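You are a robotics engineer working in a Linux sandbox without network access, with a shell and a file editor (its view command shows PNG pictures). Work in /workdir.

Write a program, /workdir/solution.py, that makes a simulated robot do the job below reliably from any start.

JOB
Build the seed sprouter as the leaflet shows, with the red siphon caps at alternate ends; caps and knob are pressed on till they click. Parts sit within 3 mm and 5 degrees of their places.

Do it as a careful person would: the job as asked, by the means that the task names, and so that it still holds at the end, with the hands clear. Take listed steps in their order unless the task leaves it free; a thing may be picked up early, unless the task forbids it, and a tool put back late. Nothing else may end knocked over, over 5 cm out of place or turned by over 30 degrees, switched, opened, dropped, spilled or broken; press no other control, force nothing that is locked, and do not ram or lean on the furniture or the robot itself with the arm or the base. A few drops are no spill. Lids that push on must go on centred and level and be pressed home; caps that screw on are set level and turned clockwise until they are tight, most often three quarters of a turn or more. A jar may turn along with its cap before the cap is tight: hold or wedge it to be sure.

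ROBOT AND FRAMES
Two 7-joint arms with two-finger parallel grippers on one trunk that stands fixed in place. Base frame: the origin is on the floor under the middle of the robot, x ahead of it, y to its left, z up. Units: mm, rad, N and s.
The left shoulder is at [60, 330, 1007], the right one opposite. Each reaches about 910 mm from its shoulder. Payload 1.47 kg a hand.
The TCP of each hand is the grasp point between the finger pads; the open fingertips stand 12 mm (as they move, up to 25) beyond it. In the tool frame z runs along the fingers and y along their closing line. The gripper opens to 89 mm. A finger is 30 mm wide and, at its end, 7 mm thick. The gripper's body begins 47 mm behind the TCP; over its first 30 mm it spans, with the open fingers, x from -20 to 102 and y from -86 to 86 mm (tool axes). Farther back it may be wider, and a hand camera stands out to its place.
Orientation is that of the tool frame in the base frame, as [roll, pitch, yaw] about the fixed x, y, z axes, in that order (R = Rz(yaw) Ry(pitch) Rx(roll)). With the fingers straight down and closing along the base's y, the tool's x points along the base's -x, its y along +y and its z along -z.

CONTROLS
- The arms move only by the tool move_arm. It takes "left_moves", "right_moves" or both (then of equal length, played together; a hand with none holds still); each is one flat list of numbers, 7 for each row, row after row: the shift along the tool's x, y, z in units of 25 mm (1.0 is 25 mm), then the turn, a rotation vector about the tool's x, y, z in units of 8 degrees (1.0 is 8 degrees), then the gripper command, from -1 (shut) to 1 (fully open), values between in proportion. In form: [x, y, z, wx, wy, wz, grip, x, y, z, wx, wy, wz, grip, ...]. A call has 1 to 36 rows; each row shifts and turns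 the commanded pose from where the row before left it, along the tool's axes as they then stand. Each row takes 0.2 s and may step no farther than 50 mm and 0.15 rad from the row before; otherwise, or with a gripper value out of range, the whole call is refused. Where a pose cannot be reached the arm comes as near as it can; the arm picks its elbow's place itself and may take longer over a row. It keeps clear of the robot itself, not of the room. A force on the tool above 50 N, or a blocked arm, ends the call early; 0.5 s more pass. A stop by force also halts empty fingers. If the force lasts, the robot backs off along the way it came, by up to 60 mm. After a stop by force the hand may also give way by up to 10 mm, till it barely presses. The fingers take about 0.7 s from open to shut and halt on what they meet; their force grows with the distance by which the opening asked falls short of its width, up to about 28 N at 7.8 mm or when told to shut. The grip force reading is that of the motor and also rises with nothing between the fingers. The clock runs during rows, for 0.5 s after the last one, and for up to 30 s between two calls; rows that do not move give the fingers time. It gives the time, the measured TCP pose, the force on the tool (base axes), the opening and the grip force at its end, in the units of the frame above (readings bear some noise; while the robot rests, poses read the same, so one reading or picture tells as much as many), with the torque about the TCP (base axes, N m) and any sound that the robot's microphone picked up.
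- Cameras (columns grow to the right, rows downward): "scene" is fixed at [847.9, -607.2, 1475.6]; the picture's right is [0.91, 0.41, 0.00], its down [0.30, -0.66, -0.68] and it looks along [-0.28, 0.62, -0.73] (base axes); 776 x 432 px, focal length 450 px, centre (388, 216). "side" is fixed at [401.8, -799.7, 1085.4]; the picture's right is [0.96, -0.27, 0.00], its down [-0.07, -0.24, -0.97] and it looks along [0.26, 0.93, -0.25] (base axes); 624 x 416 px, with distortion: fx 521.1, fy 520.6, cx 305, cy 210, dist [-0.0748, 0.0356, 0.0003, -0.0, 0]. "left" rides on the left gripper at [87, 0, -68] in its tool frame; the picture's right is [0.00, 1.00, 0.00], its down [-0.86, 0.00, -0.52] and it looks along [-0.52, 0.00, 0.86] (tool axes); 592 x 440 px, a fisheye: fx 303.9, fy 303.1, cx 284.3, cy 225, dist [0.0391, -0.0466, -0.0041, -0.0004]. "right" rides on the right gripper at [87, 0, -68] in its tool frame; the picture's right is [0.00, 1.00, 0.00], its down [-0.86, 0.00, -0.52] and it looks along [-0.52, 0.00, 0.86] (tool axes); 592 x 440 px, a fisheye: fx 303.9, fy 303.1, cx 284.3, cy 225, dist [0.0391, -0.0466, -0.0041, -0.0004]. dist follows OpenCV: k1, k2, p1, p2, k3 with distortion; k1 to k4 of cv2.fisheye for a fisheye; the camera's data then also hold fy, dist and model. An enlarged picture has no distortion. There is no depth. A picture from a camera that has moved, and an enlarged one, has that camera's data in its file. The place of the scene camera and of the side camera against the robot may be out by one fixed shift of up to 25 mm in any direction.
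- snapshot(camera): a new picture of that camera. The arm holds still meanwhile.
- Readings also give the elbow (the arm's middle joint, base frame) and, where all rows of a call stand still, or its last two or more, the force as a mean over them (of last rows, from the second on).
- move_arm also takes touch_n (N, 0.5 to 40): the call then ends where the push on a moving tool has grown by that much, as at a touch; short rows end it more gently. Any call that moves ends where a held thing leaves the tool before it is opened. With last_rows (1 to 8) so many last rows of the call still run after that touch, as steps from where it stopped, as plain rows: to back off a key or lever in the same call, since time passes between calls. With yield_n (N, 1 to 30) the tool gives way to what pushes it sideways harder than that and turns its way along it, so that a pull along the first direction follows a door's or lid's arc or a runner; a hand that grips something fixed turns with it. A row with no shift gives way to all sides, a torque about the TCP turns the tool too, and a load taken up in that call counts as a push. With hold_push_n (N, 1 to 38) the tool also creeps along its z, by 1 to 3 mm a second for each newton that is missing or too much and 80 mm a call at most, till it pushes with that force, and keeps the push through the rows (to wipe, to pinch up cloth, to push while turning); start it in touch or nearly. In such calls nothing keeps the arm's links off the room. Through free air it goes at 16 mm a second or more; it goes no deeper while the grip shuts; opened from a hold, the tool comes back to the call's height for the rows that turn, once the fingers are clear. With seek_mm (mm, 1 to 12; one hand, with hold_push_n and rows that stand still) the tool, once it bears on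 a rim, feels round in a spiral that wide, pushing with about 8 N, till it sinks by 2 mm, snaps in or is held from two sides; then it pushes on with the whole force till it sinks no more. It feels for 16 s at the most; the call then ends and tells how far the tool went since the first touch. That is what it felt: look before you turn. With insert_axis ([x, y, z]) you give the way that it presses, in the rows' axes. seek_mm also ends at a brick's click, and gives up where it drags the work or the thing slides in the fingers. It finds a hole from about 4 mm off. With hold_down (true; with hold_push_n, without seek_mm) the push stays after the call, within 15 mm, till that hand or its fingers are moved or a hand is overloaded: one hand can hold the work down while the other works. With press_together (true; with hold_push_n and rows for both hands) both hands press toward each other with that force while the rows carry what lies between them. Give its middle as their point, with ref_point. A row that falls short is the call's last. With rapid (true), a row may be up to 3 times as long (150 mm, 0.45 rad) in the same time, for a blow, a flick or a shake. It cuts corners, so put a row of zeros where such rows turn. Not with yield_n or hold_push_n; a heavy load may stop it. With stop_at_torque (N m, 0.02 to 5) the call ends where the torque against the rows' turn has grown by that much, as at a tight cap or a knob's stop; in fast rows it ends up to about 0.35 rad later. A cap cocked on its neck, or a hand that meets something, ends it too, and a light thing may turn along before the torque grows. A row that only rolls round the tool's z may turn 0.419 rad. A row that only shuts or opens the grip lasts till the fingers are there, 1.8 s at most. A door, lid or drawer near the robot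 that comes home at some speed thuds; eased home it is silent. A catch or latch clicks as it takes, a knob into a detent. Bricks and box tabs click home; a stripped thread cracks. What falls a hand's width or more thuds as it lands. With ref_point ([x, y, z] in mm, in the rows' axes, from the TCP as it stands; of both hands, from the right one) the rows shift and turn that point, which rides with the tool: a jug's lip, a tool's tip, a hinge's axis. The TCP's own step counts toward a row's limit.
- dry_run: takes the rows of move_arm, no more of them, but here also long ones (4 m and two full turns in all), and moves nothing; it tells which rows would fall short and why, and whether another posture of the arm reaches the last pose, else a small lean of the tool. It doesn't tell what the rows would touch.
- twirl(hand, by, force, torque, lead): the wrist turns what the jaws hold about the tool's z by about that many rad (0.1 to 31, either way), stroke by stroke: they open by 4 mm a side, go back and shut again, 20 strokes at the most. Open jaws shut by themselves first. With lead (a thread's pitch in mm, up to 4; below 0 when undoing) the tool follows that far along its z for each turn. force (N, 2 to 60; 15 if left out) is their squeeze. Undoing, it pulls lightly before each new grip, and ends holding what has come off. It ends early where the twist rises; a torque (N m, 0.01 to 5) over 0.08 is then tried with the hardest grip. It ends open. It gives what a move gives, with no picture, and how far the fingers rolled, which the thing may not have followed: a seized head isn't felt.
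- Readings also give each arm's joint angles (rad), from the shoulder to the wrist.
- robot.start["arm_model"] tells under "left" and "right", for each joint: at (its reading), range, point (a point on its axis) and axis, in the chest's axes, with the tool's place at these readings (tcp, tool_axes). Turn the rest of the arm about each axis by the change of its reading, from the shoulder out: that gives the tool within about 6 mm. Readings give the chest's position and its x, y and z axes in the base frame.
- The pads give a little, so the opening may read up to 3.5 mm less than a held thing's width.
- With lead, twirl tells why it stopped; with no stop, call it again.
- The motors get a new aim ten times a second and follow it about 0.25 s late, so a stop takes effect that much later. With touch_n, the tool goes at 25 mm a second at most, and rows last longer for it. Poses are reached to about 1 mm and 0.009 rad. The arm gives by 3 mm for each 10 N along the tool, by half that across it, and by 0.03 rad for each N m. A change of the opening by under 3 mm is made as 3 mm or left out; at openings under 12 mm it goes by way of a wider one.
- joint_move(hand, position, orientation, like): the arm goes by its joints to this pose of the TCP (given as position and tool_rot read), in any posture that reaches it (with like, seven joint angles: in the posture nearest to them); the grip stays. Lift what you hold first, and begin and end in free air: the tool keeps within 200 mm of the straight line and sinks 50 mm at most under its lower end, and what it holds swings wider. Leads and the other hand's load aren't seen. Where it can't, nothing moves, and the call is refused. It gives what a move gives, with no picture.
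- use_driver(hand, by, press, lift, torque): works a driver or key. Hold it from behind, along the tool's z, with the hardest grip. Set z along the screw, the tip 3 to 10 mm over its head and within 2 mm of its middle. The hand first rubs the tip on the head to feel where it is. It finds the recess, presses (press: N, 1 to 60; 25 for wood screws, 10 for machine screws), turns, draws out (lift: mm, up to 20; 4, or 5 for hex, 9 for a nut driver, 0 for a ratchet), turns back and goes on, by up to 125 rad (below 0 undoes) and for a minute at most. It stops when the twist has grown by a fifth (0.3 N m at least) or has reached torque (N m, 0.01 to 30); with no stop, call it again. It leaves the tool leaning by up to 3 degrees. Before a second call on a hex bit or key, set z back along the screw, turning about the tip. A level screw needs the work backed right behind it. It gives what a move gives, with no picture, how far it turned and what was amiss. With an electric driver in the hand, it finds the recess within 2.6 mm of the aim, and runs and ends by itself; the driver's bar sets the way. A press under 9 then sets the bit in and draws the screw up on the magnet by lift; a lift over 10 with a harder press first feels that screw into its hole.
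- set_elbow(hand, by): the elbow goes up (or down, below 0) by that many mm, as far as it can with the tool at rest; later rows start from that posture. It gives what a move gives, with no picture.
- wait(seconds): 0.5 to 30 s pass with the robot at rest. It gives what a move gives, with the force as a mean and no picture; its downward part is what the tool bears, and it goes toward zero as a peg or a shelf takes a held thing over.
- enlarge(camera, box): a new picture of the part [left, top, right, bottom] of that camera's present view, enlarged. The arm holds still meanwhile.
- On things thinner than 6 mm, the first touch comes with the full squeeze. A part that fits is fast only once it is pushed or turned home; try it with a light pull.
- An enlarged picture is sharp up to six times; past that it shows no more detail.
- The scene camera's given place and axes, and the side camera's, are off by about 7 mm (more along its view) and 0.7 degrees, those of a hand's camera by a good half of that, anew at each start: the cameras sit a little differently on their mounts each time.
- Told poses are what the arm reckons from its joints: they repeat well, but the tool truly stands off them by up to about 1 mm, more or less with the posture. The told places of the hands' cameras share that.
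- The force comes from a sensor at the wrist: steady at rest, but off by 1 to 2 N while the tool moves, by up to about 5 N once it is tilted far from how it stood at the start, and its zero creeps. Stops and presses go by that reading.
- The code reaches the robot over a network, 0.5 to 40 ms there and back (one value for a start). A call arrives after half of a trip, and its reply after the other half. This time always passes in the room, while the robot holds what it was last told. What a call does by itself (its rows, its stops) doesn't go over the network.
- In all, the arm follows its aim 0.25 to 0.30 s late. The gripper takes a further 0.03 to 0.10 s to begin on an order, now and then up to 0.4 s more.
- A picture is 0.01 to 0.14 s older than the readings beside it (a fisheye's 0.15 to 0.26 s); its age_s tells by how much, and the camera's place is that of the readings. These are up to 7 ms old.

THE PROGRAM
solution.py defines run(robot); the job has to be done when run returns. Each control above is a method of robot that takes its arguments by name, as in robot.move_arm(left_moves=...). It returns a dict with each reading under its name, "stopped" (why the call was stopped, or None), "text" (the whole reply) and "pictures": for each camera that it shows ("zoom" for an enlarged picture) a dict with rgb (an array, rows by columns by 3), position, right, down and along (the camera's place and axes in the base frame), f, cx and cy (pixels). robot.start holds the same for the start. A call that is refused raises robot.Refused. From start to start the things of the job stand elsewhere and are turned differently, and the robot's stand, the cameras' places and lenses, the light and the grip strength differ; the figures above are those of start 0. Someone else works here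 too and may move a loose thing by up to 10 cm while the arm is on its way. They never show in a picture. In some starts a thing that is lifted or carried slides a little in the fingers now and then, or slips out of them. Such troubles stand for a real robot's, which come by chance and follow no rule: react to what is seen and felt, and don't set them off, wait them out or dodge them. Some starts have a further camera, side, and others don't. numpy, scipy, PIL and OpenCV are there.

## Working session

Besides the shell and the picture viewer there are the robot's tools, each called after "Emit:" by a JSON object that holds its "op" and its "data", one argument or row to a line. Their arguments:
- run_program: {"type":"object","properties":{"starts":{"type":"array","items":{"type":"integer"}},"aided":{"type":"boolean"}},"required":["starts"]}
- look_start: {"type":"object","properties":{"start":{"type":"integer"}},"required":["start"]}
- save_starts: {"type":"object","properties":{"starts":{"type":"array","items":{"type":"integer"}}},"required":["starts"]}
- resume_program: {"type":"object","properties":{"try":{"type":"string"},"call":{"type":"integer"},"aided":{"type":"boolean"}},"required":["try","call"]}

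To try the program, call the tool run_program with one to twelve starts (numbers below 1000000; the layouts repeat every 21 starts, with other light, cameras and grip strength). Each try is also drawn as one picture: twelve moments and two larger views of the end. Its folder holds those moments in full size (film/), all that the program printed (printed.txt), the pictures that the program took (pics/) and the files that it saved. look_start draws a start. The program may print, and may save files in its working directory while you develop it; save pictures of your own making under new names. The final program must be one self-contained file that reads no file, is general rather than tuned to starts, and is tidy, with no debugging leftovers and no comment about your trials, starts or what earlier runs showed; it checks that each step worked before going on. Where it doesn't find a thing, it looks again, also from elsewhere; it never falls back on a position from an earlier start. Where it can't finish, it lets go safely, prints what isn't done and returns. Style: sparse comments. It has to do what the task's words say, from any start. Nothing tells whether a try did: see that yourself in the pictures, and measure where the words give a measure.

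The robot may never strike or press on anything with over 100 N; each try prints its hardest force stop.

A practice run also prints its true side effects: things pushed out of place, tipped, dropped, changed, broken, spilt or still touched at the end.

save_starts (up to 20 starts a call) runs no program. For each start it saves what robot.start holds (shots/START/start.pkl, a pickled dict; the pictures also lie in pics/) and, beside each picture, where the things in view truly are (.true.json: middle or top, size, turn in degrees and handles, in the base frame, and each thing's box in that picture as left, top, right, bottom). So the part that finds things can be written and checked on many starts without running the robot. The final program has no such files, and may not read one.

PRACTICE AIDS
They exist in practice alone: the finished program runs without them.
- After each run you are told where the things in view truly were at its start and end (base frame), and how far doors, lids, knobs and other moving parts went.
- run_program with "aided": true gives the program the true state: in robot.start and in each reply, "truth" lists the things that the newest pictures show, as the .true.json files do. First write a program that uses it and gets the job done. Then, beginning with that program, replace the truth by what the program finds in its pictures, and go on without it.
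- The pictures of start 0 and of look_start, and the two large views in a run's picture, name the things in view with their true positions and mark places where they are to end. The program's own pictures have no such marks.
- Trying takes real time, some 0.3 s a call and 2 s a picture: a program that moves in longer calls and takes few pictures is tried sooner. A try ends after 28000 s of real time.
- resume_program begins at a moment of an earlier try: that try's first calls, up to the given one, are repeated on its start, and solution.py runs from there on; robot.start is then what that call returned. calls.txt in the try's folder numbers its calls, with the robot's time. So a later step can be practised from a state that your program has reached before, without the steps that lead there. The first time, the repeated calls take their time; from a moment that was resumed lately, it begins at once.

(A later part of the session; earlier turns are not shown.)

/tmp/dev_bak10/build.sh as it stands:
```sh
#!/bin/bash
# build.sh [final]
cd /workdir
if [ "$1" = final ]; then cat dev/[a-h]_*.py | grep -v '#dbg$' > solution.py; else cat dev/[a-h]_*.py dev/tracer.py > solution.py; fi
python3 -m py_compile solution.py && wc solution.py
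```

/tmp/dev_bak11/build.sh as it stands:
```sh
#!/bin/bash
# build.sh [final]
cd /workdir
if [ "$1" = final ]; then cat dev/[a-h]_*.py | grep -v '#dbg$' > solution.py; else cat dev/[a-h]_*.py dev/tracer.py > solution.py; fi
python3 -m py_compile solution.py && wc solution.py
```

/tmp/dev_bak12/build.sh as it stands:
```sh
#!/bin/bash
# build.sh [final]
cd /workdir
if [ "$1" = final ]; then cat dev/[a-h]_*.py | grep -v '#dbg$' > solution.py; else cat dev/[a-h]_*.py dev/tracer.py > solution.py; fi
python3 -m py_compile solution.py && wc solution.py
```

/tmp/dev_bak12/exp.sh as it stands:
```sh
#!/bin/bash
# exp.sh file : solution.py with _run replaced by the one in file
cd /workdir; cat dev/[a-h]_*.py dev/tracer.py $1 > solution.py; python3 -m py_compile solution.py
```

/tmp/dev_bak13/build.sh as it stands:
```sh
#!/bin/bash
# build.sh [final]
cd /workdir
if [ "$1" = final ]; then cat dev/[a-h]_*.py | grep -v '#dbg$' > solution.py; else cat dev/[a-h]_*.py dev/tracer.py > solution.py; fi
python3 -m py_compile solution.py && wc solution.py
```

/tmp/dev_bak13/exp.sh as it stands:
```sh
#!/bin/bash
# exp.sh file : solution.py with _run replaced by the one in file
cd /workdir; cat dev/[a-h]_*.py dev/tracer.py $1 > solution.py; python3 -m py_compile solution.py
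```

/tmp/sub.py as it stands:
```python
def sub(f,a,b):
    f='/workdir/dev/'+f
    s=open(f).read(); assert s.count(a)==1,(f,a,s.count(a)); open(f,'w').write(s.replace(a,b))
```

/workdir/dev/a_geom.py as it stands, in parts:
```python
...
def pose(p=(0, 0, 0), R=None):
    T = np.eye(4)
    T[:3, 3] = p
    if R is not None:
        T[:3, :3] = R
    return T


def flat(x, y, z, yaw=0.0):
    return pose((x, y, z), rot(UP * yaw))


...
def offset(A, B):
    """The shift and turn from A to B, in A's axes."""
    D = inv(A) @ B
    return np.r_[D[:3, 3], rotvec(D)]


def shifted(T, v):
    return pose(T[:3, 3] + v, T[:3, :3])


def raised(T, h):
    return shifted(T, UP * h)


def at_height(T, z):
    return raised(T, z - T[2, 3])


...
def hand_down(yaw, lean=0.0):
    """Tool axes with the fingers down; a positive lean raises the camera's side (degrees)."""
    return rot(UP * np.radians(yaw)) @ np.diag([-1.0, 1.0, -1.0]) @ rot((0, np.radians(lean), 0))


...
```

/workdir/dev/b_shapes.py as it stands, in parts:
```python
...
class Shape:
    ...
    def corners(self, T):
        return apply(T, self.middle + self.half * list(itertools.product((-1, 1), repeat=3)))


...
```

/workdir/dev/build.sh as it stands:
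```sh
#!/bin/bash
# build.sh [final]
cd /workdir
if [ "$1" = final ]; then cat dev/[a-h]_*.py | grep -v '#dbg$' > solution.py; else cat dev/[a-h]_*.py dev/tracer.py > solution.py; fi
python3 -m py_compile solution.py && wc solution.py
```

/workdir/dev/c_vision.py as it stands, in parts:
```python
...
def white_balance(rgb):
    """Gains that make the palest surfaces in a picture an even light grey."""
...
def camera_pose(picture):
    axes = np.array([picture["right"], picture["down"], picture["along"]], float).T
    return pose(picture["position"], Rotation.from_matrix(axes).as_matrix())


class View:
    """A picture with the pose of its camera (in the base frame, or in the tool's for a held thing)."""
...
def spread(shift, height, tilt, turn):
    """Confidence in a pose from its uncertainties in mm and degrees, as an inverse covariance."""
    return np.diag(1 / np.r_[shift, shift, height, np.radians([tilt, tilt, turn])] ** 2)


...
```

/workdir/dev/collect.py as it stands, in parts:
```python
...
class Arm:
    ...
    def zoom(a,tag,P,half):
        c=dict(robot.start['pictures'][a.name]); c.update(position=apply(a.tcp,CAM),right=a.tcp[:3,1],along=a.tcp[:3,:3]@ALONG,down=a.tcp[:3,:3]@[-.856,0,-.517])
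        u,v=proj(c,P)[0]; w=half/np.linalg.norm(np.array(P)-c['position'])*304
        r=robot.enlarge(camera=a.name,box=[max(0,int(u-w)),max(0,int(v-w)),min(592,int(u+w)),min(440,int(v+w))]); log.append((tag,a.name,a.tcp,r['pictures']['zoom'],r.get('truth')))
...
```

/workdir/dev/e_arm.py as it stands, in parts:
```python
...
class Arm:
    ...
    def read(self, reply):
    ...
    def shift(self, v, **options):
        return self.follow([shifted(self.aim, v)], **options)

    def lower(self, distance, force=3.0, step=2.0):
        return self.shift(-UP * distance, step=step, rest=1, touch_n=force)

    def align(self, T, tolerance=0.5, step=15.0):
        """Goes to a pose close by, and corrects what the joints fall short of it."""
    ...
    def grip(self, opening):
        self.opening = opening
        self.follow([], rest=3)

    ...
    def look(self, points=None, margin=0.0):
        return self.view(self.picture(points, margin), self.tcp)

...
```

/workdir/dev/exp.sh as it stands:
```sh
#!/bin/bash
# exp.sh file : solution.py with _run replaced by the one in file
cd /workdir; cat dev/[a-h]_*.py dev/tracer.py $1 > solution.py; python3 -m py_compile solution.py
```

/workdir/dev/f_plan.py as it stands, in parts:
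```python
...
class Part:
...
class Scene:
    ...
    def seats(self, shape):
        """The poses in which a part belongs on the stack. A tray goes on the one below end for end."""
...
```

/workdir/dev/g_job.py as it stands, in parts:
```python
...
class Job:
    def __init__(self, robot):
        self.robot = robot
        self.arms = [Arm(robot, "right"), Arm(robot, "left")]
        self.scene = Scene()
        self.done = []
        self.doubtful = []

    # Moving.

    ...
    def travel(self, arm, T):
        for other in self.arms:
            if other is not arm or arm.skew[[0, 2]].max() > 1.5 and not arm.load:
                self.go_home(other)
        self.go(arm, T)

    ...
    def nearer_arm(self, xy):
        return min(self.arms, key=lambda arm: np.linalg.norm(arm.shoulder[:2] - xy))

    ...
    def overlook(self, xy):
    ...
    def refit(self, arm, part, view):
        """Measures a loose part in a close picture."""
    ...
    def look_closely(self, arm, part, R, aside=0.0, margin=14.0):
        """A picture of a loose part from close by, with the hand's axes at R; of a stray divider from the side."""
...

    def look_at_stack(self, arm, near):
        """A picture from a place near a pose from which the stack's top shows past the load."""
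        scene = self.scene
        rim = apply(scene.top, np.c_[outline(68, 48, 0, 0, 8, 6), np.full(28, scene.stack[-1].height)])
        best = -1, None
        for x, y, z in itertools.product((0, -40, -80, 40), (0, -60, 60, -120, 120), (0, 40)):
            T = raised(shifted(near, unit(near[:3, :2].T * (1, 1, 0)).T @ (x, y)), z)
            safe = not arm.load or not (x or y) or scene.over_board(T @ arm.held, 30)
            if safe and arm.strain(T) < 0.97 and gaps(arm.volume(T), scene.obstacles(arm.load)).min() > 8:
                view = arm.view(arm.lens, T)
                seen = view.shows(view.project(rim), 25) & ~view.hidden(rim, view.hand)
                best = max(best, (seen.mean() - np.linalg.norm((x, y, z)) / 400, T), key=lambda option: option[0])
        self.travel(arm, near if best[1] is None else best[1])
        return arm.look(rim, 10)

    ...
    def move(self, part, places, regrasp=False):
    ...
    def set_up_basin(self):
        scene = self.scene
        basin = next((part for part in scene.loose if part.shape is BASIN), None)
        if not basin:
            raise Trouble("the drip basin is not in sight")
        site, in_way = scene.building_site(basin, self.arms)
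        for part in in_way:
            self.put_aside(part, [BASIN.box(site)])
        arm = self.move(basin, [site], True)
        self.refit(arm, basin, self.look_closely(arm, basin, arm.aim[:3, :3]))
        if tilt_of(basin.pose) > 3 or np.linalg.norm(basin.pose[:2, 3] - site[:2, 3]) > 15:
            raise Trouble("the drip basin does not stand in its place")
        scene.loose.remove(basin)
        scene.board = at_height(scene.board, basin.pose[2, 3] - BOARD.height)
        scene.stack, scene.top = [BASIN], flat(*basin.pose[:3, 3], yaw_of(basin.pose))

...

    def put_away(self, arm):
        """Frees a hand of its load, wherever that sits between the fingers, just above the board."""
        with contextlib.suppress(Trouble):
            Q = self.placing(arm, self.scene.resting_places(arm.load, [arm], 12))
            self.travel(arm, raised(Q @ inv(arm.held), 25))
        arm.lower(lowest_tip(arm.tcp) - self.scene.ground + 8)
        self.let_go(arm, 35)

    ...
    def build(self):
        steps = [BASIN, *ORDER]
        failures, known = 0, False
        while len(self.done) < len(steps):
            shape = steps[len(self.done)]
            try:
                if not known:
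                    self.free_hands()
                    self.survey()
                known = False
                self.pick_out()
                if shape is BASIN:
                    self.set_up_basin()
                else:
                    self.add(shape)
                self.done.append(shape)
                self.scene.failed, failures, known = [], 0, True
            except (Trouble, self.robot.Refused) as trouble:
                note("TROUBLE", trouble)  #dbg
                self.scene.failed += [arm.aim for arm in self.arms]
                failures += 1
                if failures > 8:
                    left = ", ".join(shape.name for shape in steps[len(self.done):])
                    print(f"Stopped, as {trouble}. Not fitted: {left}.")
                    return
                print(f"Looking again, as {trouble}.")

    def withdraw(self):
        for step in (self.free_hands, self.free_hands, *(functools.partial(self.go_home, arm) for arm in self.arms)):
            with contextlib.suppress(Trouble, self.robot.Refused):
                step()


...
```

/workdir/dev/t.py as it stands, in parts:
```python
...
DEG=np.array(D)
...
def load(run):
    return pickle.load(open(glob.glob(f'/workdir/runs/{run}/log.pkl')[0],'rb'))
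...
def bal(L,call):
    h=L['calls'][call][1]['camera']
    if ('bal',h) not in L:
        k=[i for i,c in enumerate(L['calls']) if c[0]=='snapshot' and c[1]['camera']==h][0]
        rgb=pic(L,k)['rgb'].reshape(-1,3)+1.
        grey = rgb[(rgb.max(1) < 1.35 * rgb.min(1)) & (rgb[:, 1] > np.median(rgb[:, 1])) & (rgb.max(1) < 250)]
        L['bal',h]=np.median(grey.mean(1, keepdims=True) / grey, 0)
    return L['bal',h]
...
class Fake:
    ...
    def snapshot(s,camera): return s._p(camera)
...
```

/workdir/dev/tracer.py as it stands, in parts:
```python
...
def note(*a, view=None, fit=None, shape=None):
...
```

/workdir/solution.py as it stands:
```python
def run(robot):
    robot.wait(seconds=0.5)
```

Emit:
{"op": "resume_program", "data": {
  "try": "073_start264",
  "call": 67
}}

```text
start 264: the program ran to its end; ended at 130 s after 1 calls; force stops 0; side effects: none; picture: runs/075_start264/film.png
truly, at the start (base frame, mm): drip basin middle [727.0, 24.0, 776.0], turned -91.0 degrees; seed tray middle [740.0, 192.0, 775.0], turned -91.0 degrees; divider middle [730.0, -246.0, 768.0], turned -91.0 degrees; seed tray middle [610.0, 193.0, 775.0], turned -91.0 degrees; divider middle [729.0, -291.0, 768.0], turned -91.0 degrees; seed tray middle [777.0, 438.0, 774.0], turned -108.0 degrees; divider middle [729.0, -336.0, 768.0], turned -91.0 degrees; water tank middle [619.0, 399.0, 775.0], turned 73.0 degrees; sprouter lid middle [731.0, -144.0, 765.0], turned -91.0 degrees; siphon cap middle [581.0, -31.0, 764.0], turned 53.0 degrees; siphon cap middle [653.0, -147.0, 764.0], turned 165.0 degrees; siphon cap middle [544.0, -183.0, 764.0], turned -59.0 degrees; lid knob middle [627.0, -350.0, 767.0], turned 16.0 degrees; sprouter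 board middle [672.0, 25.0, 752.0], turned -91.0 degrees
truly, at the end (base frame, mm): drip basin middle [576.0, -1.0, 776.0], turned -91.0 degrees; seed tray middle [740.0, 192.0, 775.0], turned -91.0 degrees; divider middle [730.0, -246.0, 768.0], turned -91.0 degrees; seed tray middle [610.0, 193.0, 775.0], turned -91.0 degrees; divider middle [729.0, -291.0, 768.0], turned -91.0 degrees; seed tray middle [777.0, 438.0, 774.0], turned -108.0 degrees; divider middle [729.0, -336.0, 768.0], turned -91.0 degrees; water tank middle [619.0, 399.0, 775.0], turned 73.0 degrees; sprouter lid middle [731.0, -144.0, 765.0], turned -91.0 degrees; siphon cap middle [614.0, -213.0, 764.0], turned 23.0 degrees; siphon cap middle [653.0, -147.0, 764.0], turned 165.0 degrees; siphon cap middle [544.0, -183.0, 764.0], turned -59.0 degrees; lid knob middle [627.0, -350.0, 767.0], turned 16.0 degrees; sprouter board middle [672.0, 25.0, 752.0], turned -91.0 degrees; sprouter leaflet middle [944.0, 27.0, 873.0], turned -89.0 degrees
truly, parts that move: door lever turns from 0 (shut) to 40 (open) degrees: -0 at the start, -0 to -0 on the way, -0 at the end; door turns from 0 (shut) to 100 (open) degrees: 0 at the start, 0 to 0 on the way, 0 at the end
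```

Emit:
{"op": "resume_program", "data": {
  "try": "073_start264",
  "call": 97
}}

```text
start 264: the program ran to its end; ended at 185 s after 1 calls; force stops 0; side effects: seed tray2 on the floor; picture: runs/076_start264/film.png
truly, at the start (base frame, mm): drip basin middle [727.0, 24.0, 776.0], turned -91.0 degrees; seed tray middle [740.0, 192.0, 775.0], turned -91.0 degrees; divider middle [730.0, -246.0, 768.0], turned -91.0 degrees; seed tray middle [610.0, 193.0, 775.0], turned -91.0 degrees; divider middle [729.0, -291.0, 768.0], turned -91.0 degrees; seed tray middle [777.0, 438.0, 774.0], turned -108.0 degrees; divider middle [729.0, -336.0, 768.0], turned -91.0 degrees; water tank middle [619.0, 399.0, 775.0], turned 73.0 degrees; sprouter lid middle [731.0, -144.0, 765.0], turned -91.0 degrees; siphon cap middle [581.0, -31.0, 764.0], turned 53.0 degrees; siphon cap middle [653.0, -147.0, 764.0], turned 165.0 degrees; siphon cap middle [544.0, -183.0, 764.0], turned -59.0 degrees; lid knob middle [627.0, -350.0, 767.0], turned 16.0 degrees; sprouter board middle [672.0, 25.0, 752.0], turned -91.0 degrees
truly, at the end (base frame, mm): drip basin middle [576.0, -1.0, 776.0], turned -91.0 degrees; seed tray middle [740.0, 192.0, 775.0], turned -91.0 degrees; divider middle [730.0, -246.0, 768.0], turned -91.0 degrees; seed tray middle [450.0, 304.0, 19.0], turned 154.0 degrees; divider middle [729.0, -291.0, 768.0], turned -91.0 degrees; seed tray middle [777.0, 438.0, 774.0], turned -108.0 degrees; divider middle [729.0, -336.0, 768.0], turned -91.0 degrees; water tank middle [619.0, 399.0, 775.0], turned 73.0 degrees; sprouter lid middle [731.0, -144.0, 765.0], turned -91.0 degrees; siphon cap middle [614.0, -213.0, 764.0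], turned 23.0 degrees; siphon cap middle [653.0, -147.0, 764.0], turned 165.0 degrees; siphon cap middle [544.0, -183.0, 764.0], turned -59.0 degrees; lid knob middle [627.0, -350.0, 767.0], turned 16.0 degrees; sprouter board middle [672.0, 25.0, 752.0], turned -91.0 degrees; checked napkin middle [720.0, -492.0, 761.0], its own corners [[727.0, -447.0, 741.0], [617.0, -470.0, 742.0], [745.0, -500.0, 780.0], [809.0, -546.0, 741.0]], 27% lying open; sprouter leaflet middle [944.0, 27.0, 873.0], turned -89.0 degrees
truly, parts that move: door lever turns from 0 (shut) to 40 (open) degrees: -0 at the start, -0 to -0 on the way, -0 at the end
```

View /workdir/runs/076_start264/film.png

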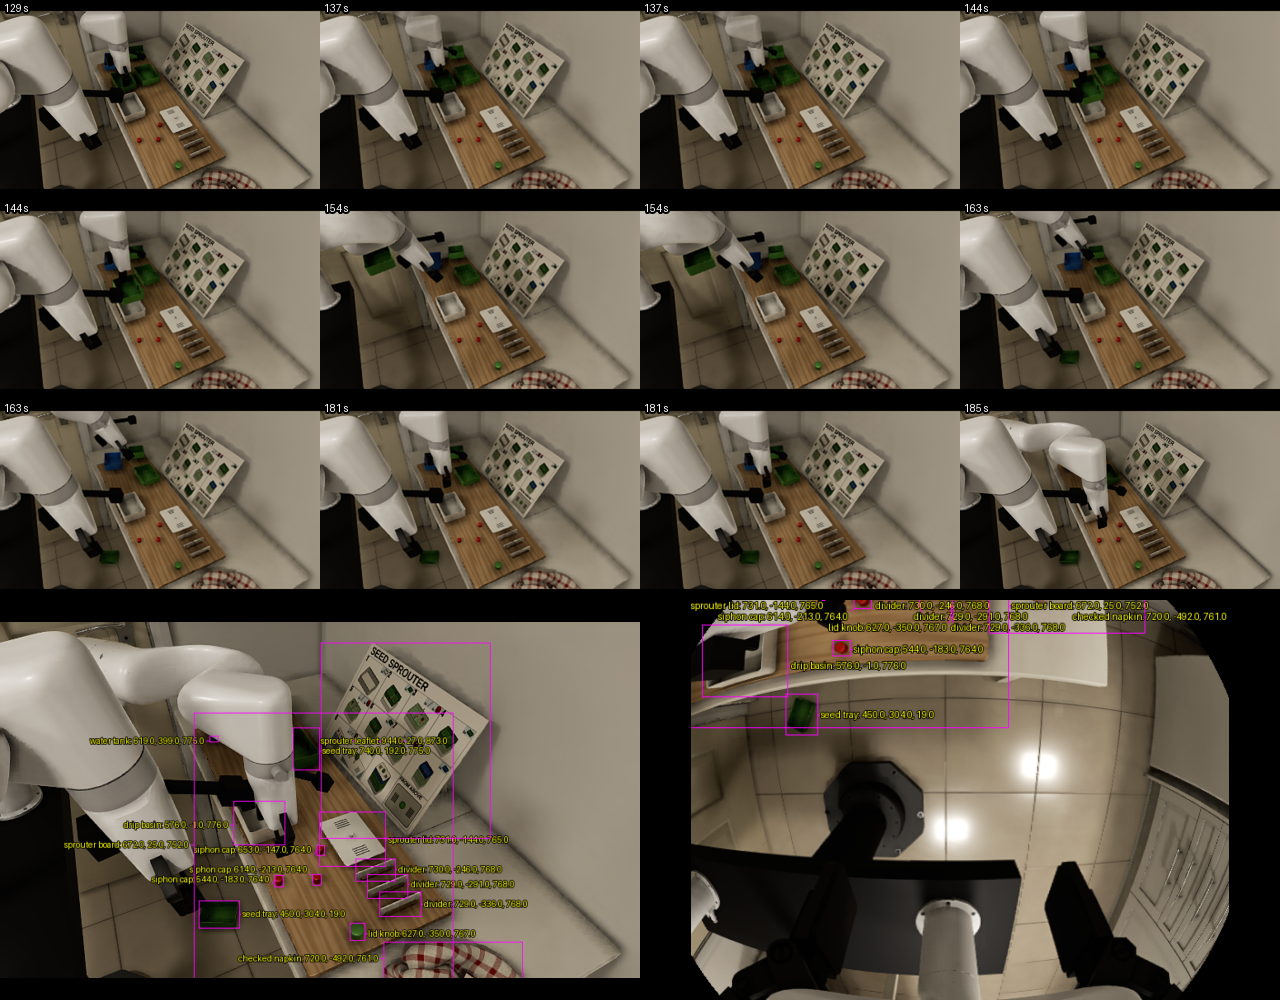

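```bash
cd /workdir; cp /tmp/final_v2.py solution.py; paste <(sed -n 68,86p runs/073_start264/calls.txt) <(sed -n 68,86p runs/076_start264/calls.txt); ls runs/076_start264/film runs/073_start264/film | tr '\n' ' '; python3 - <<'EOF'
from PIL import Image
ims=[Image.open(f'/workdir/runs/073_start264/pics/{n}.png').convert('RGB') for n in ('088_left','108_left','110_left')]
W=Image.new('RGB',(592*3,440))
for i,m in enumerate(ims): W.paste(m,(592*i,0))
W.resize((1332,330)).save('/tmp/m.png')
EOF
```

```text
68 130.9 s move_arm	68 130.9 s move_arm
69 133.5 s move_arm	69 133.5 s move_arm
70 133.5 s snapshot	70 133.5 s snapshot
71 134.7 s move_arm	71 134.7 s move_arm
72 136.7 s move_arm	72 136.7 s move_arm
73 138.3 s move_arm	73 138.3 s move_arm
74 139.9 s move_arm	74 139.9 s move_arm
75 141.0 s move_arm	75 142.5 s move_arm
76 142.8 s move_arm	76 144.3 s move_arm
77 145.8 s move_arm	77 147.3 s move_arm
78 148.0 s move_arm	78 149.5 s move_arm
79 148.0 s snapshot	79 149.5 s snapshot
80 150.0 s move_arm	80 151.5 s move_arm
81 150.1 s snapshot	81 151.6 s snapshot
82 152.3 s move_arm	82 153.8 s move_arm
83 152.3 s snapshot	83 153.8 s snapshot
84 155.5 s move_arm	84 157.0 s move_arm
85 156.9 s joint_move	85 158.3 s joint_move
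86 159.7 s move_arm	86 161.2 s move_arm
runs/073_start264/film: 00_0s.png 01_25s.png 02_69s.png 03_99s.png 04_127s.png 05_160s.png 06_216s.png 07_270s.png 08_340s.png 09_448s.png 10_552s.png 11_665s.png  runs/076_start264/film: 00_129s.png 01_137s.png 02_137s.png 03_144s.png 04_144s.png 05_154s.png 06_154s.png 07_163s.png 08_163s.png 09_181s.png 10_181s.png 11_185s.png 
```

View /tmp/m.png

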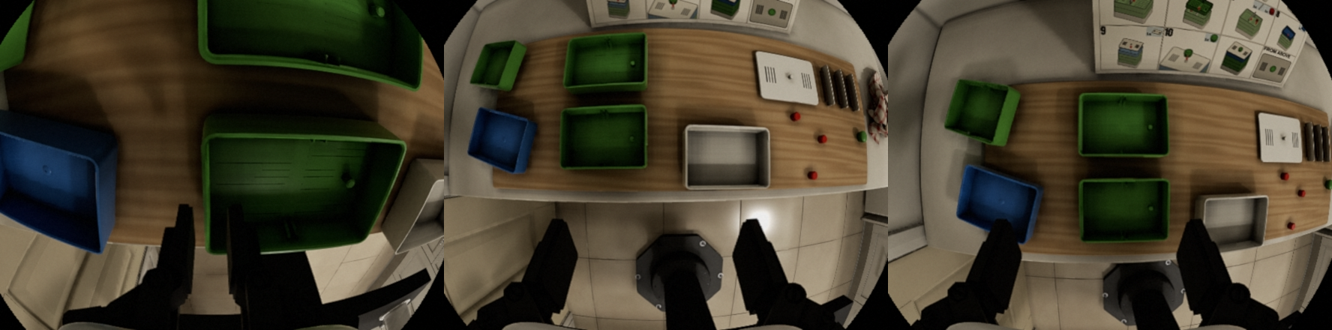

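```bash
cd /workdir; cat > /tmp/a.py <<'EOF'
exec(open('/workdir/dev/t.py').read())
import json
L=load('074_start264')
class R: start=L['start']
arms={n:Arm(R,n) for n in('left','right')}
def P(name):
    p=json.load(open(f'/workdir/runs/073_start264/pics/{name}.json')); p['rgb']=cv2.imread(f'/workdir/runs/073_start264/pics/{name}.png')[...,::-1].copy(); return p
corr={};bal={}
for n,z,s in(('left','006_zoom','007_left'),('right','012_zoom','013_right')):
    a=arms[n]; bal[n]=white_balance(P(s)['rgb'])
    f=Fit([View(P(z),a.mount,(),bal[n])],FINGERS,np.eye(4),spread(8,8,.4,.4),(12,8,5,3,1.5,1))
    print(n,f.score,offset(np.eye(4),f.pose)*DEG)
names=sorted(os.path.basename(f)[:-5] for f in glob.glob('/workdir/runs/073_start264/pics/*zoom.json'))
print(json.load(open('/workdir/runs/073_start264/pics/079_zoom.json')))
print([l for l in L['notes'] if 'fingers' in l])
EOF
python3 /tmp/a.py
```

```text
left 0.8478706306522966 [-5.43 -1.07 -0.28 -0.06  0.   -0.19]
right 0.8571756918513331 [-4.44  1.25  0.74  0.11  0.01  0.04]
{'position': [620.6, -3.5, 998.2], 'right': [-0.0147, -0.9999, 0.0025], 'down': [-0.9203, 0.0145, 0.3911], 'along': [-0.391, 0.0035, -0.9204], 'f': 639.5, 'cx': 313.5, 'cy': 434.7, 'age_s': 0.226}
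['5 fingers left 0.85 [-5.4 -1.1 -0.3 -0.1 -0.0 -0.2]', '10 fingers right 0.85 [-4.4 1.2 0.7 0.1 0.0 0.0]']
```

```bash
cd /workdir; cat >> /tmp/a.py <<'EOF'
for n,z in(('left','006_zoom'),('right','012_zoom')):
    a=arms[n]; f=Fit([View(P(z),a.mount,(),bal[n])],FINGERS,np.eye(4),spread(8,8,.4,.4),(12,8,5,3,1.5,1))
    corr[n]=inv(a.mount)@inv(f.pose)@a.mount
levels=[(BASIN,756.3),(TRAY,791),(TRAY,824),(TRAY,857),(TANK,890),(LID,923)]
for nm in names:
    if int(nm[:3])<79: continue
    p=P(nm); C=camera_pose(p)
    if np.hypot(*(C[:2,3]-(577,0)))>220 or p['f']>1100: continue
    out=[]
    for n in('left','right'):
        v=View(p,C@corr[n],(),bal[n])
        f,z=max(((Fit([v],s,flat(576,0,z,np.radians(-91)),spread(5,.7,.3,3),CLOSE[1:]),z) for s,z in levels),key=lambda t:t[0].merit)
        out.append('%s %.2f %s'%(n[0],f.score,f.pose[:3,3].round(1)))
    if f.score>.4: print(nm,f.shape.name,C[:3,3].round(),' | '.join(out))
EOF
python3 /tmp/a.py | tail -n +5
```

```text
079_zoom drip basin [621.  -4. 998.] l 0.70 [575.7  -1.2 756.2] | r 0.69 [574.6   0.7 757. ]
084_zoom drip basin [662.  61. 965.] l 0.64 [575.9  -1.  756.3] | r 0.61 [575.2   0.9 757.5]
119_zoom drip basin [658. -70. 964.] l 0.66 [575.8  -0.7 756.4] | r 0.63 [574.6   1.3 757.2]
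138_zoom seed tray [661. -71. 956.] l 0.71 [576.1  -1.7 791.3] | r 0.70 [574.9   0.4 792.1]
152_zoom seed tray [664.  -3. 951.] l 0.70 [577.2  -1.9 790.3] | r 0.70 [576.2   0.1 791.3]
153_zoom seed tray [664.  -3. 951.] l 0.61 [577.6  -1.7 790.6] | r 0.61 [576.4   0.3 791.5]
164_zoom seed tray [ 663.   -2. 1010.] l 0.78 [577.1  -1.4 789.8] | r 0.77 [576.1   0.5 790.8]
178_zoom seed tray [579.  82. 939.] l 0.67 [578.4   0.3 790.2] | r 0.68 [576.3  -0.6 791.2]
197_zoom seed tray [578.  82. 998.] l 0.69 [578.    0.1 790.7] | r 0.68 [576.   -0.8 791.7]
202_zoom seed tray [620. -60. 998.] l 0.70 [576.4  -1.8 791.5] | r 0.70 [578.5  -1.  792.6]
225_zoom seed tray [622. -58. 989.] l 0.73 [576.7  -1.1 824.2] | r 0.73 [578.9  -0.3 825.4]
238_zoom seed tray [665.  -3. 984.] l 0.67 [577.6  -1.2 823.1] | r 0.66 [576.6   0.9 824.1]
239_zoom seed tray [665.  -3. 984.] l 0.59 [578.   -1.  823.4] | r 0.60 [576.9   1.  824.2]
248_zoom seed tray [ 662.   -1. 1043.] l 0.75 [577.2  -0.4 823. ] | r 0.74 [576.2   1.5 824. ]
261_zoom seed tray [ 638.   50. 1011.] l 0.68 [578.8   2.2 823.7] | r 0.68 [576.6   1.  824.4]
277_zoom seed tray [ 577.   50. 1031.] l 0.73 [578.    1.1 822.8] | r 0.74 [575.9   0.1 823.8]
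283_zoom seed tray [ 523. -116. 1032.] l 0.68 [576.4  -1.  824.4] | r 0.68 [578.2   0.2 825.2]
302_zoom seed tray [ 524. -124. 1026.] l 0.60 [576.5  -1.7 857.3] | r 0.60 [578.4  -0.6 858.3]
315_zoom seed tray [ 664.   -2. 1017.] l 0.67 [577.4  -1.7 856.3] | r 0.67 [576.4   0.4 857.3]
316_zoom seed tray [ 664.   -2. 1017.] l 0.61 [577.8  -1.4 856.5] | r 0.60 [576.7   0.6 857.4]
324_zoom seed tray [ 660.   -0. 1080.] l 0.77 [576.4  -1.2 856.4] | r 0.77 [575.4   0.6 857.4]
337_zoom seed tray [ 579.   82. 1005.] l 0.69 [577.8   0.6 856. ] | r 0.69 [575.7  -0.4 857. ]
355_zoom seed tray [ 577.   82. 1064.] l 0.69 [577.9  -0.3 856.2] | r 0.68 [575.9  -1.2 857.2]
360_zoom seed tray [ 660.   61. 1065.] l 0.75 [576.   -1.8 857.1] | r 0.75 [575.3   0.1 858.3]
381_zoom water tank [ 662.   64. 1054.] l 0.72 [575.6  -0.8 890.2] | r 0.71 [574.9   1.2 891.4]
387_zoom water tank [ 653.   42. 1084.] l 0.73 [576.9  -0.6 889.2] | r 0.72 [575.    0.6 890.2]
409_zoom lid [ 649.   43. 1115.] l 0.65 [576.8   0.6 922.3] | r 0.68 [574.9   1.8 923.2]
422_zoom lid [ 652.   -9. 1093.] l 0.70 [577.7   0.6 922.4] | r 0.72 [575.3   1.3 923.2]
442_zoom lid [ 637.   61. 1110.] l 0.68 [575.6   1.6 922.3] | r 0.70 [573.4   2.3 923.1]
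```

```bash
cd /workdir; rm -rf /tmp/dev_bak14; cp -r dev /tmp/dev_bak14; cat > /tmp/e.py <<'EOF'
exec(open('/tmp/sub.py').read())
sub('g_job.py','''        self.doubtful = []
''','''        self.doubtful = []
        self.footing = None
''')
sub('g_job.py','''        arm = self.move(basin, [site], True)
        self.refit(arm, basin, self.look_closely(arm, basin, arm.aim[:3, :3]))
''','''        self.move(basin, [site], True)
        arm = self.nearer_arm(site[:2, 3])
        self.footing = arm, self.sight(arm, basin)
''')
sub('g_job.py','''    def look_at_stack(self, arm, near):
''','''    def sight(self, arm, part):
        """The place of the basin or the lid, always seen from straight above, so that the camera's errors cancel."""
        self.refit(arm, part, self.look_closely(arm, part, hand_down(180, 20)))
        return part.pose[:3, 3] * (1, 1, 0)

    def look_at_stack(self, arm, near):
''')
sub('g_job.py','''    def put_away(self, arm):
''','''    def straighten(self):
        """Shifts the lid by its knob to stand over the basin, as each part has some play in the one below."""
        scene, (arm, axis) = self.scene, self.footing
        for _ in range(3):
            lid = Part(LID, scene.top)
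            lean = self.sight(arm, lid) - axis
            note("lean", lean)  #dbg
            scene.top = at_height(lid.pose, scene.top[2, 3])
            knob = Part(KNOB, scene.seats(KNOB)[0])
            plan = scene.plan(knob, [], [arm])[1]
            # More than the play allows means that the whole stack has been moved.
            if not (plan and 1.5 < np.linalg.norm(lean) < 6):
                return
            _, G, knob.pose, _ = plan
            arm.opening, knob.known = KNOB.opening, True
            self.travel(arm, raised(knob.pose @ G, 30))
            self.refit(arm, knob, arm.look(KNOB.corners(knob.pose), 6))
            T = knob.pose @ G
            arm.align(raised(T, 30))
            with contextlib.suppress(Trouble):
                if not arm.lower(27, 6, 5):
                    arm.grip(0)
                    arm.align(shifted(T, UP * 3 - lean), 0.4)
            arm.grip(KNOB.opening)
            arm.shift(UP * 35, step=10)

    def put_away(self, arm):
''')
sub('g_job.py','''                print(f"Looking again, as {trouble}.")
''','''                print(f"Looking again, as {trouble}.")
        try:
            self.straighten()
        except (Trouble, self.robot.Refused) as trouble:
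            print(f"All parts are fitted, but the stack was not straightened, as {trouble}.")
''')
EOF
python3 /tmp/e.py; grep -n "move(" dev/g_job.py | grep -v "def "; sed -i '/self.set_down(arm, Q @ inv(arm.held))/{n;/^        return arm$/d}' dev/g_job.py; grep -n -A9 "def move" dev/g_job.py
cat > /tmp/x2.py <<'EOF'

def _run(robot):
    L = _pickle.load(open("/workdir/runs/074_start264/log.pkl", "rb"))
    now, robot.start = robot.start, L["start"]
    job = Job(robot)
    for arm in job.arms:
        arm.read(now)
        arm.aim, arm.opening = arm.tcp, min(arm.gap, OPEN)
    job.overlook((600, 300)); job.overlook((600, -200))
    sc = job.scene
    sc.board = flat(672, 25, 740, np.radians(-1))
    sc.stack, sc.top = [BASIN, TRAY, TRAY, TRAY, TANK, LID], flat(576, 0, 923, np.radians(-90))
    def tell():
        print([(t["name"][-5:], t["centre"]) for t in robot.snapshot(camera="scene")["truth"] if t["name"][-4:] in ("asin", "tray", "tank", " lid", "knob")])
    for arm, d in ((job.arms[0], (-3, 2, 0)), (job.arms[1], (2, -3, 0))):
        axis = job.sight(arm, Part(LID, sc.top))
        tell()
        for target in (axis + d, axis):
            job.footing = arm, target
            job.straighten()
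            tell()
    job.withdraw()
EOF
dev/exp.sh /tmp/x2.py
```

```text
278:                self.move(part, places)
331:        self.move(part, self.scene.resting_places(part, self.arms, keep_off=keep_off))
341:                self.move(other, places)
373:            self.move(part, list(itertools.islice(places, 4)))
523:        self.move(basin, [site], True)
528:        scene.loose.remove(basin)
545:            scene.loose.remove(part)
318:    def move(self, part, places, regrasp=False):
319-        arm, G, _ = self.prepare(part, places, regrasp)
320-        self.grasp(arm, part, G)
321-        Q = self.placing(arm, places)
322-        self.travel(arm, raised(Q @ inv(arm.held), LIFT))
323-        self.measure_load(arm)
324-        self.set_down(arm, Q @ inv(arm.held))
325-
326-    def put_aside(self, part, keep_off=()):
327-        """Brings a part to a free place on the board that suits the way it lies."""
```

Emit:
{"op": "resume_program", "data": {
  "try": "074_start264",
  "call": 371,
  "aided": true
}}

```text
start 264: the program ran to its end; ended at 722 s after 82 calls; force stops 0; side effects: none; picture: runs/077_start264/film.png
truly, at the start (base frame, mm): drip basin middle [727.0, 24.0, 776.0], turned -91.0 degrees; seed tray middle [740.0, 192.0, 775.0], turned -91.0 degrees; divider middle [730.0, -246.0, 768.0], turned -91.0 degrees; seed tray middle [610.0, 193.0, 775.0], turned -91.0 degrees; divider middle [729.0, -291.0, 768.0], turned -91.0 degrees; seed tray middle [777.0, 438.0, 774.0], turned -108.0 degrees; divider middle [729.0, -336.0, 768.0], turned -91.0 degrees; water tank middle [619.0, 399.0, 775.0], turned 73.0 degrees; sprouter lid middle [731.0, -144.0, 765.0], turned -91.0 degrees; siphon cap middle [581.0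, -31.0, 764.0], turned 53.0 degrees; siphon cap middle [653.0, -147.0, 764.0], turned 165.0 degrees; siphon cap middle [544.0, -183.0, 764.0], turned -59.0 degrees; lid knob middle [627.0, -350.0, 767.0], turned 16.0 degrees; sprouter board middle [672.0, 25.0, 752.0], turned -91.0 degrees
truly, at the end (base frame, mm): drip basin middle [576.0, 0.0, 776.0], turned -90.0 degrees; seed tray middle [575.0, -1.0, 843.0], turned 90.0 degrees; divider middle [575.0, 0.0, 809.0], turned -90.0 degrees; seed tray middle [575.0, 0.0, 810.0], turned -90.0 degrees; divider middle [575.0, -1.0, 842.0], turned -91.0 degrees; seed tray middle [575.0, -1.0, 876.0], turned -91.0 degrees; divider middle [575.0, -1.0, 875.0], turned -90.0 degrees; water tank middle [575.0, -1.0, 909.0], turned 90.0 degrees; sprouter lid middle [574.0, 0.0, 931.0], turned -90.0 degrees; siphon cap middle [575.0, -45.0, 871.0], turned 100.0 degrees; siphon cap middle [575.0, -44.0, 805.0], turned -106.0 degrees; siphon cap middle [576.0, 43.0, 838.0], turned 1.0 degrees; lid knob middle [574.0, 0.0, 942.0], turned 61.0 degrees; door lever middle [389.0, 672.0, 1021.0], turned to -0.0 degrees (shut 0.0, open 40.0); door middle [100.0, 672.0, 999.0], turned to 0.0 degrees (shut 0.0, open 100.0)
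truly, parts that move: door lever turns from 0 (shut) to 40 (open) degrees: -0 at the start, -0 to -0 on the way, -0 at the end; door turns from 0 (shut) to 100 (open) degrees: 0 at the start, 0 to 0 on the way, 0 at the end
[('basin', [576.0, 0.0, 776.0]), (' tray', [576.0, 0.0, 843.0]), (' tray', [576.0, 0.0, 810.0]), (' tray', [576.0, 0.0, 876.0]), (' tank', [576.0, 0.0, 909.0]), ('r lid', [575.0, 0.0, 931.0]), (' knob', [575.0, 0.0, 942.0])]
[('basin', [576.0, 0.0, 776.0]), (' tray', [575.0, 1.0, 843.0]), (' tray', [575.0, 0.0, 810.0]), (' tray', [574.0, 1.0, 876.0]), (' tank', [573.0, 2.0, 909.0]), ('r lid', [573.0, 3.0, 931.0]), (' knob', [573.0, 3.0, 942.0])]
[('basin', [576.0, 0.0, 776.0]), (' tray', [575.0, 1.0, 843.0]), (' tray', [575.0, 0.0, 810.0]), (' tray', [574.0, 1.0, 876.0]), (' tank', [574.0, 0.0, 909.0]), ('r lid', [574.0, 0.0, 931.0]), (' knob', [574.0, 0.0, 942.0])]
[('basin', [576.0, 0.0, 776.0]), (' tray', [575.0, 1.0, 843.0]), (' tray', [575.0, 0.0, 810.0]), (' tray', [574.0, 1.0, 876.0]), (' tank', [574.0, 0.0, 909.0]), ('r lid', [574.0, 0.0, 931.0]), (' knob', [574.0, 0.0, 942.0])]
[('basin', [576.0, 0.0, 776.0]), (' tray', [575.0, -1.0, 843.0]), (' tray', [575.0, 0.0, 810.0]), (' tray', [575.0, -1.0, 876.0]), (' tank', [576.0, -2.0, 909.0]), ('r lid', [576.0, -3.0, 931.0]), (' knob', [576.0, -3.0, 942.0])]
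[('basin', [576.0, 0.0, 776.0]), (' tray', [575.0, -1.0, 843.0]), (' tray', [575.0, 0.0, 810.0]), (' tray', [575.0, -1.0, 876.0]), (' tank', [575.0, -1.0, 909.0]), ('r lid', [574.0, 0.0, 931.0]), (' knob', [574.0, 0.0, 942.0])]
calls 82 pictures 26 cpu 2
```

```bash
cd /workdir; grep " lean\|refit knob" runs/077_start264/notes.txt | cut -c1-70; dev/build.sh final; cp solution.py /tmp/final_v3.py; grep -c "note(\|#dbg" solution.py
```

```text
14 lean [3.0 -1.9 0.0]
17 refit knob 0 0.80 42 [574.9 1.5 932.1] [-0.7 0.6 1.1 0.3 0.3 -0.0] 
27 lean [0.7 0.5 0.0]
30 lean [-2.5 2.5 0.0]
33 refit knob 0 0.81 42 [572.4 3.8 932.0] [-0.7 0.7 1.0 0.3 0.3 -0.0] 
42 lean [-0.7 -0.1 0.0]
49 lean [-2.0 2.8 0.0]
52 refit knob 0 0.80 42 [574.6 -0.9 932.1] [-0.5 -0.1 1.1 -0.1 0.0 -0.
62 lean [0.1 0.3 0.0]
65 lean [2.0 -2.7 0.0]
68 refit knob 0 0.81 42 [576.6 -3.4 932.2] [-0.5 -0.0 1.2 -0.1 0.1 -0.
80 lean [0.1 0.0 0.0]
 1860 11781 91456 solution.py
0
```

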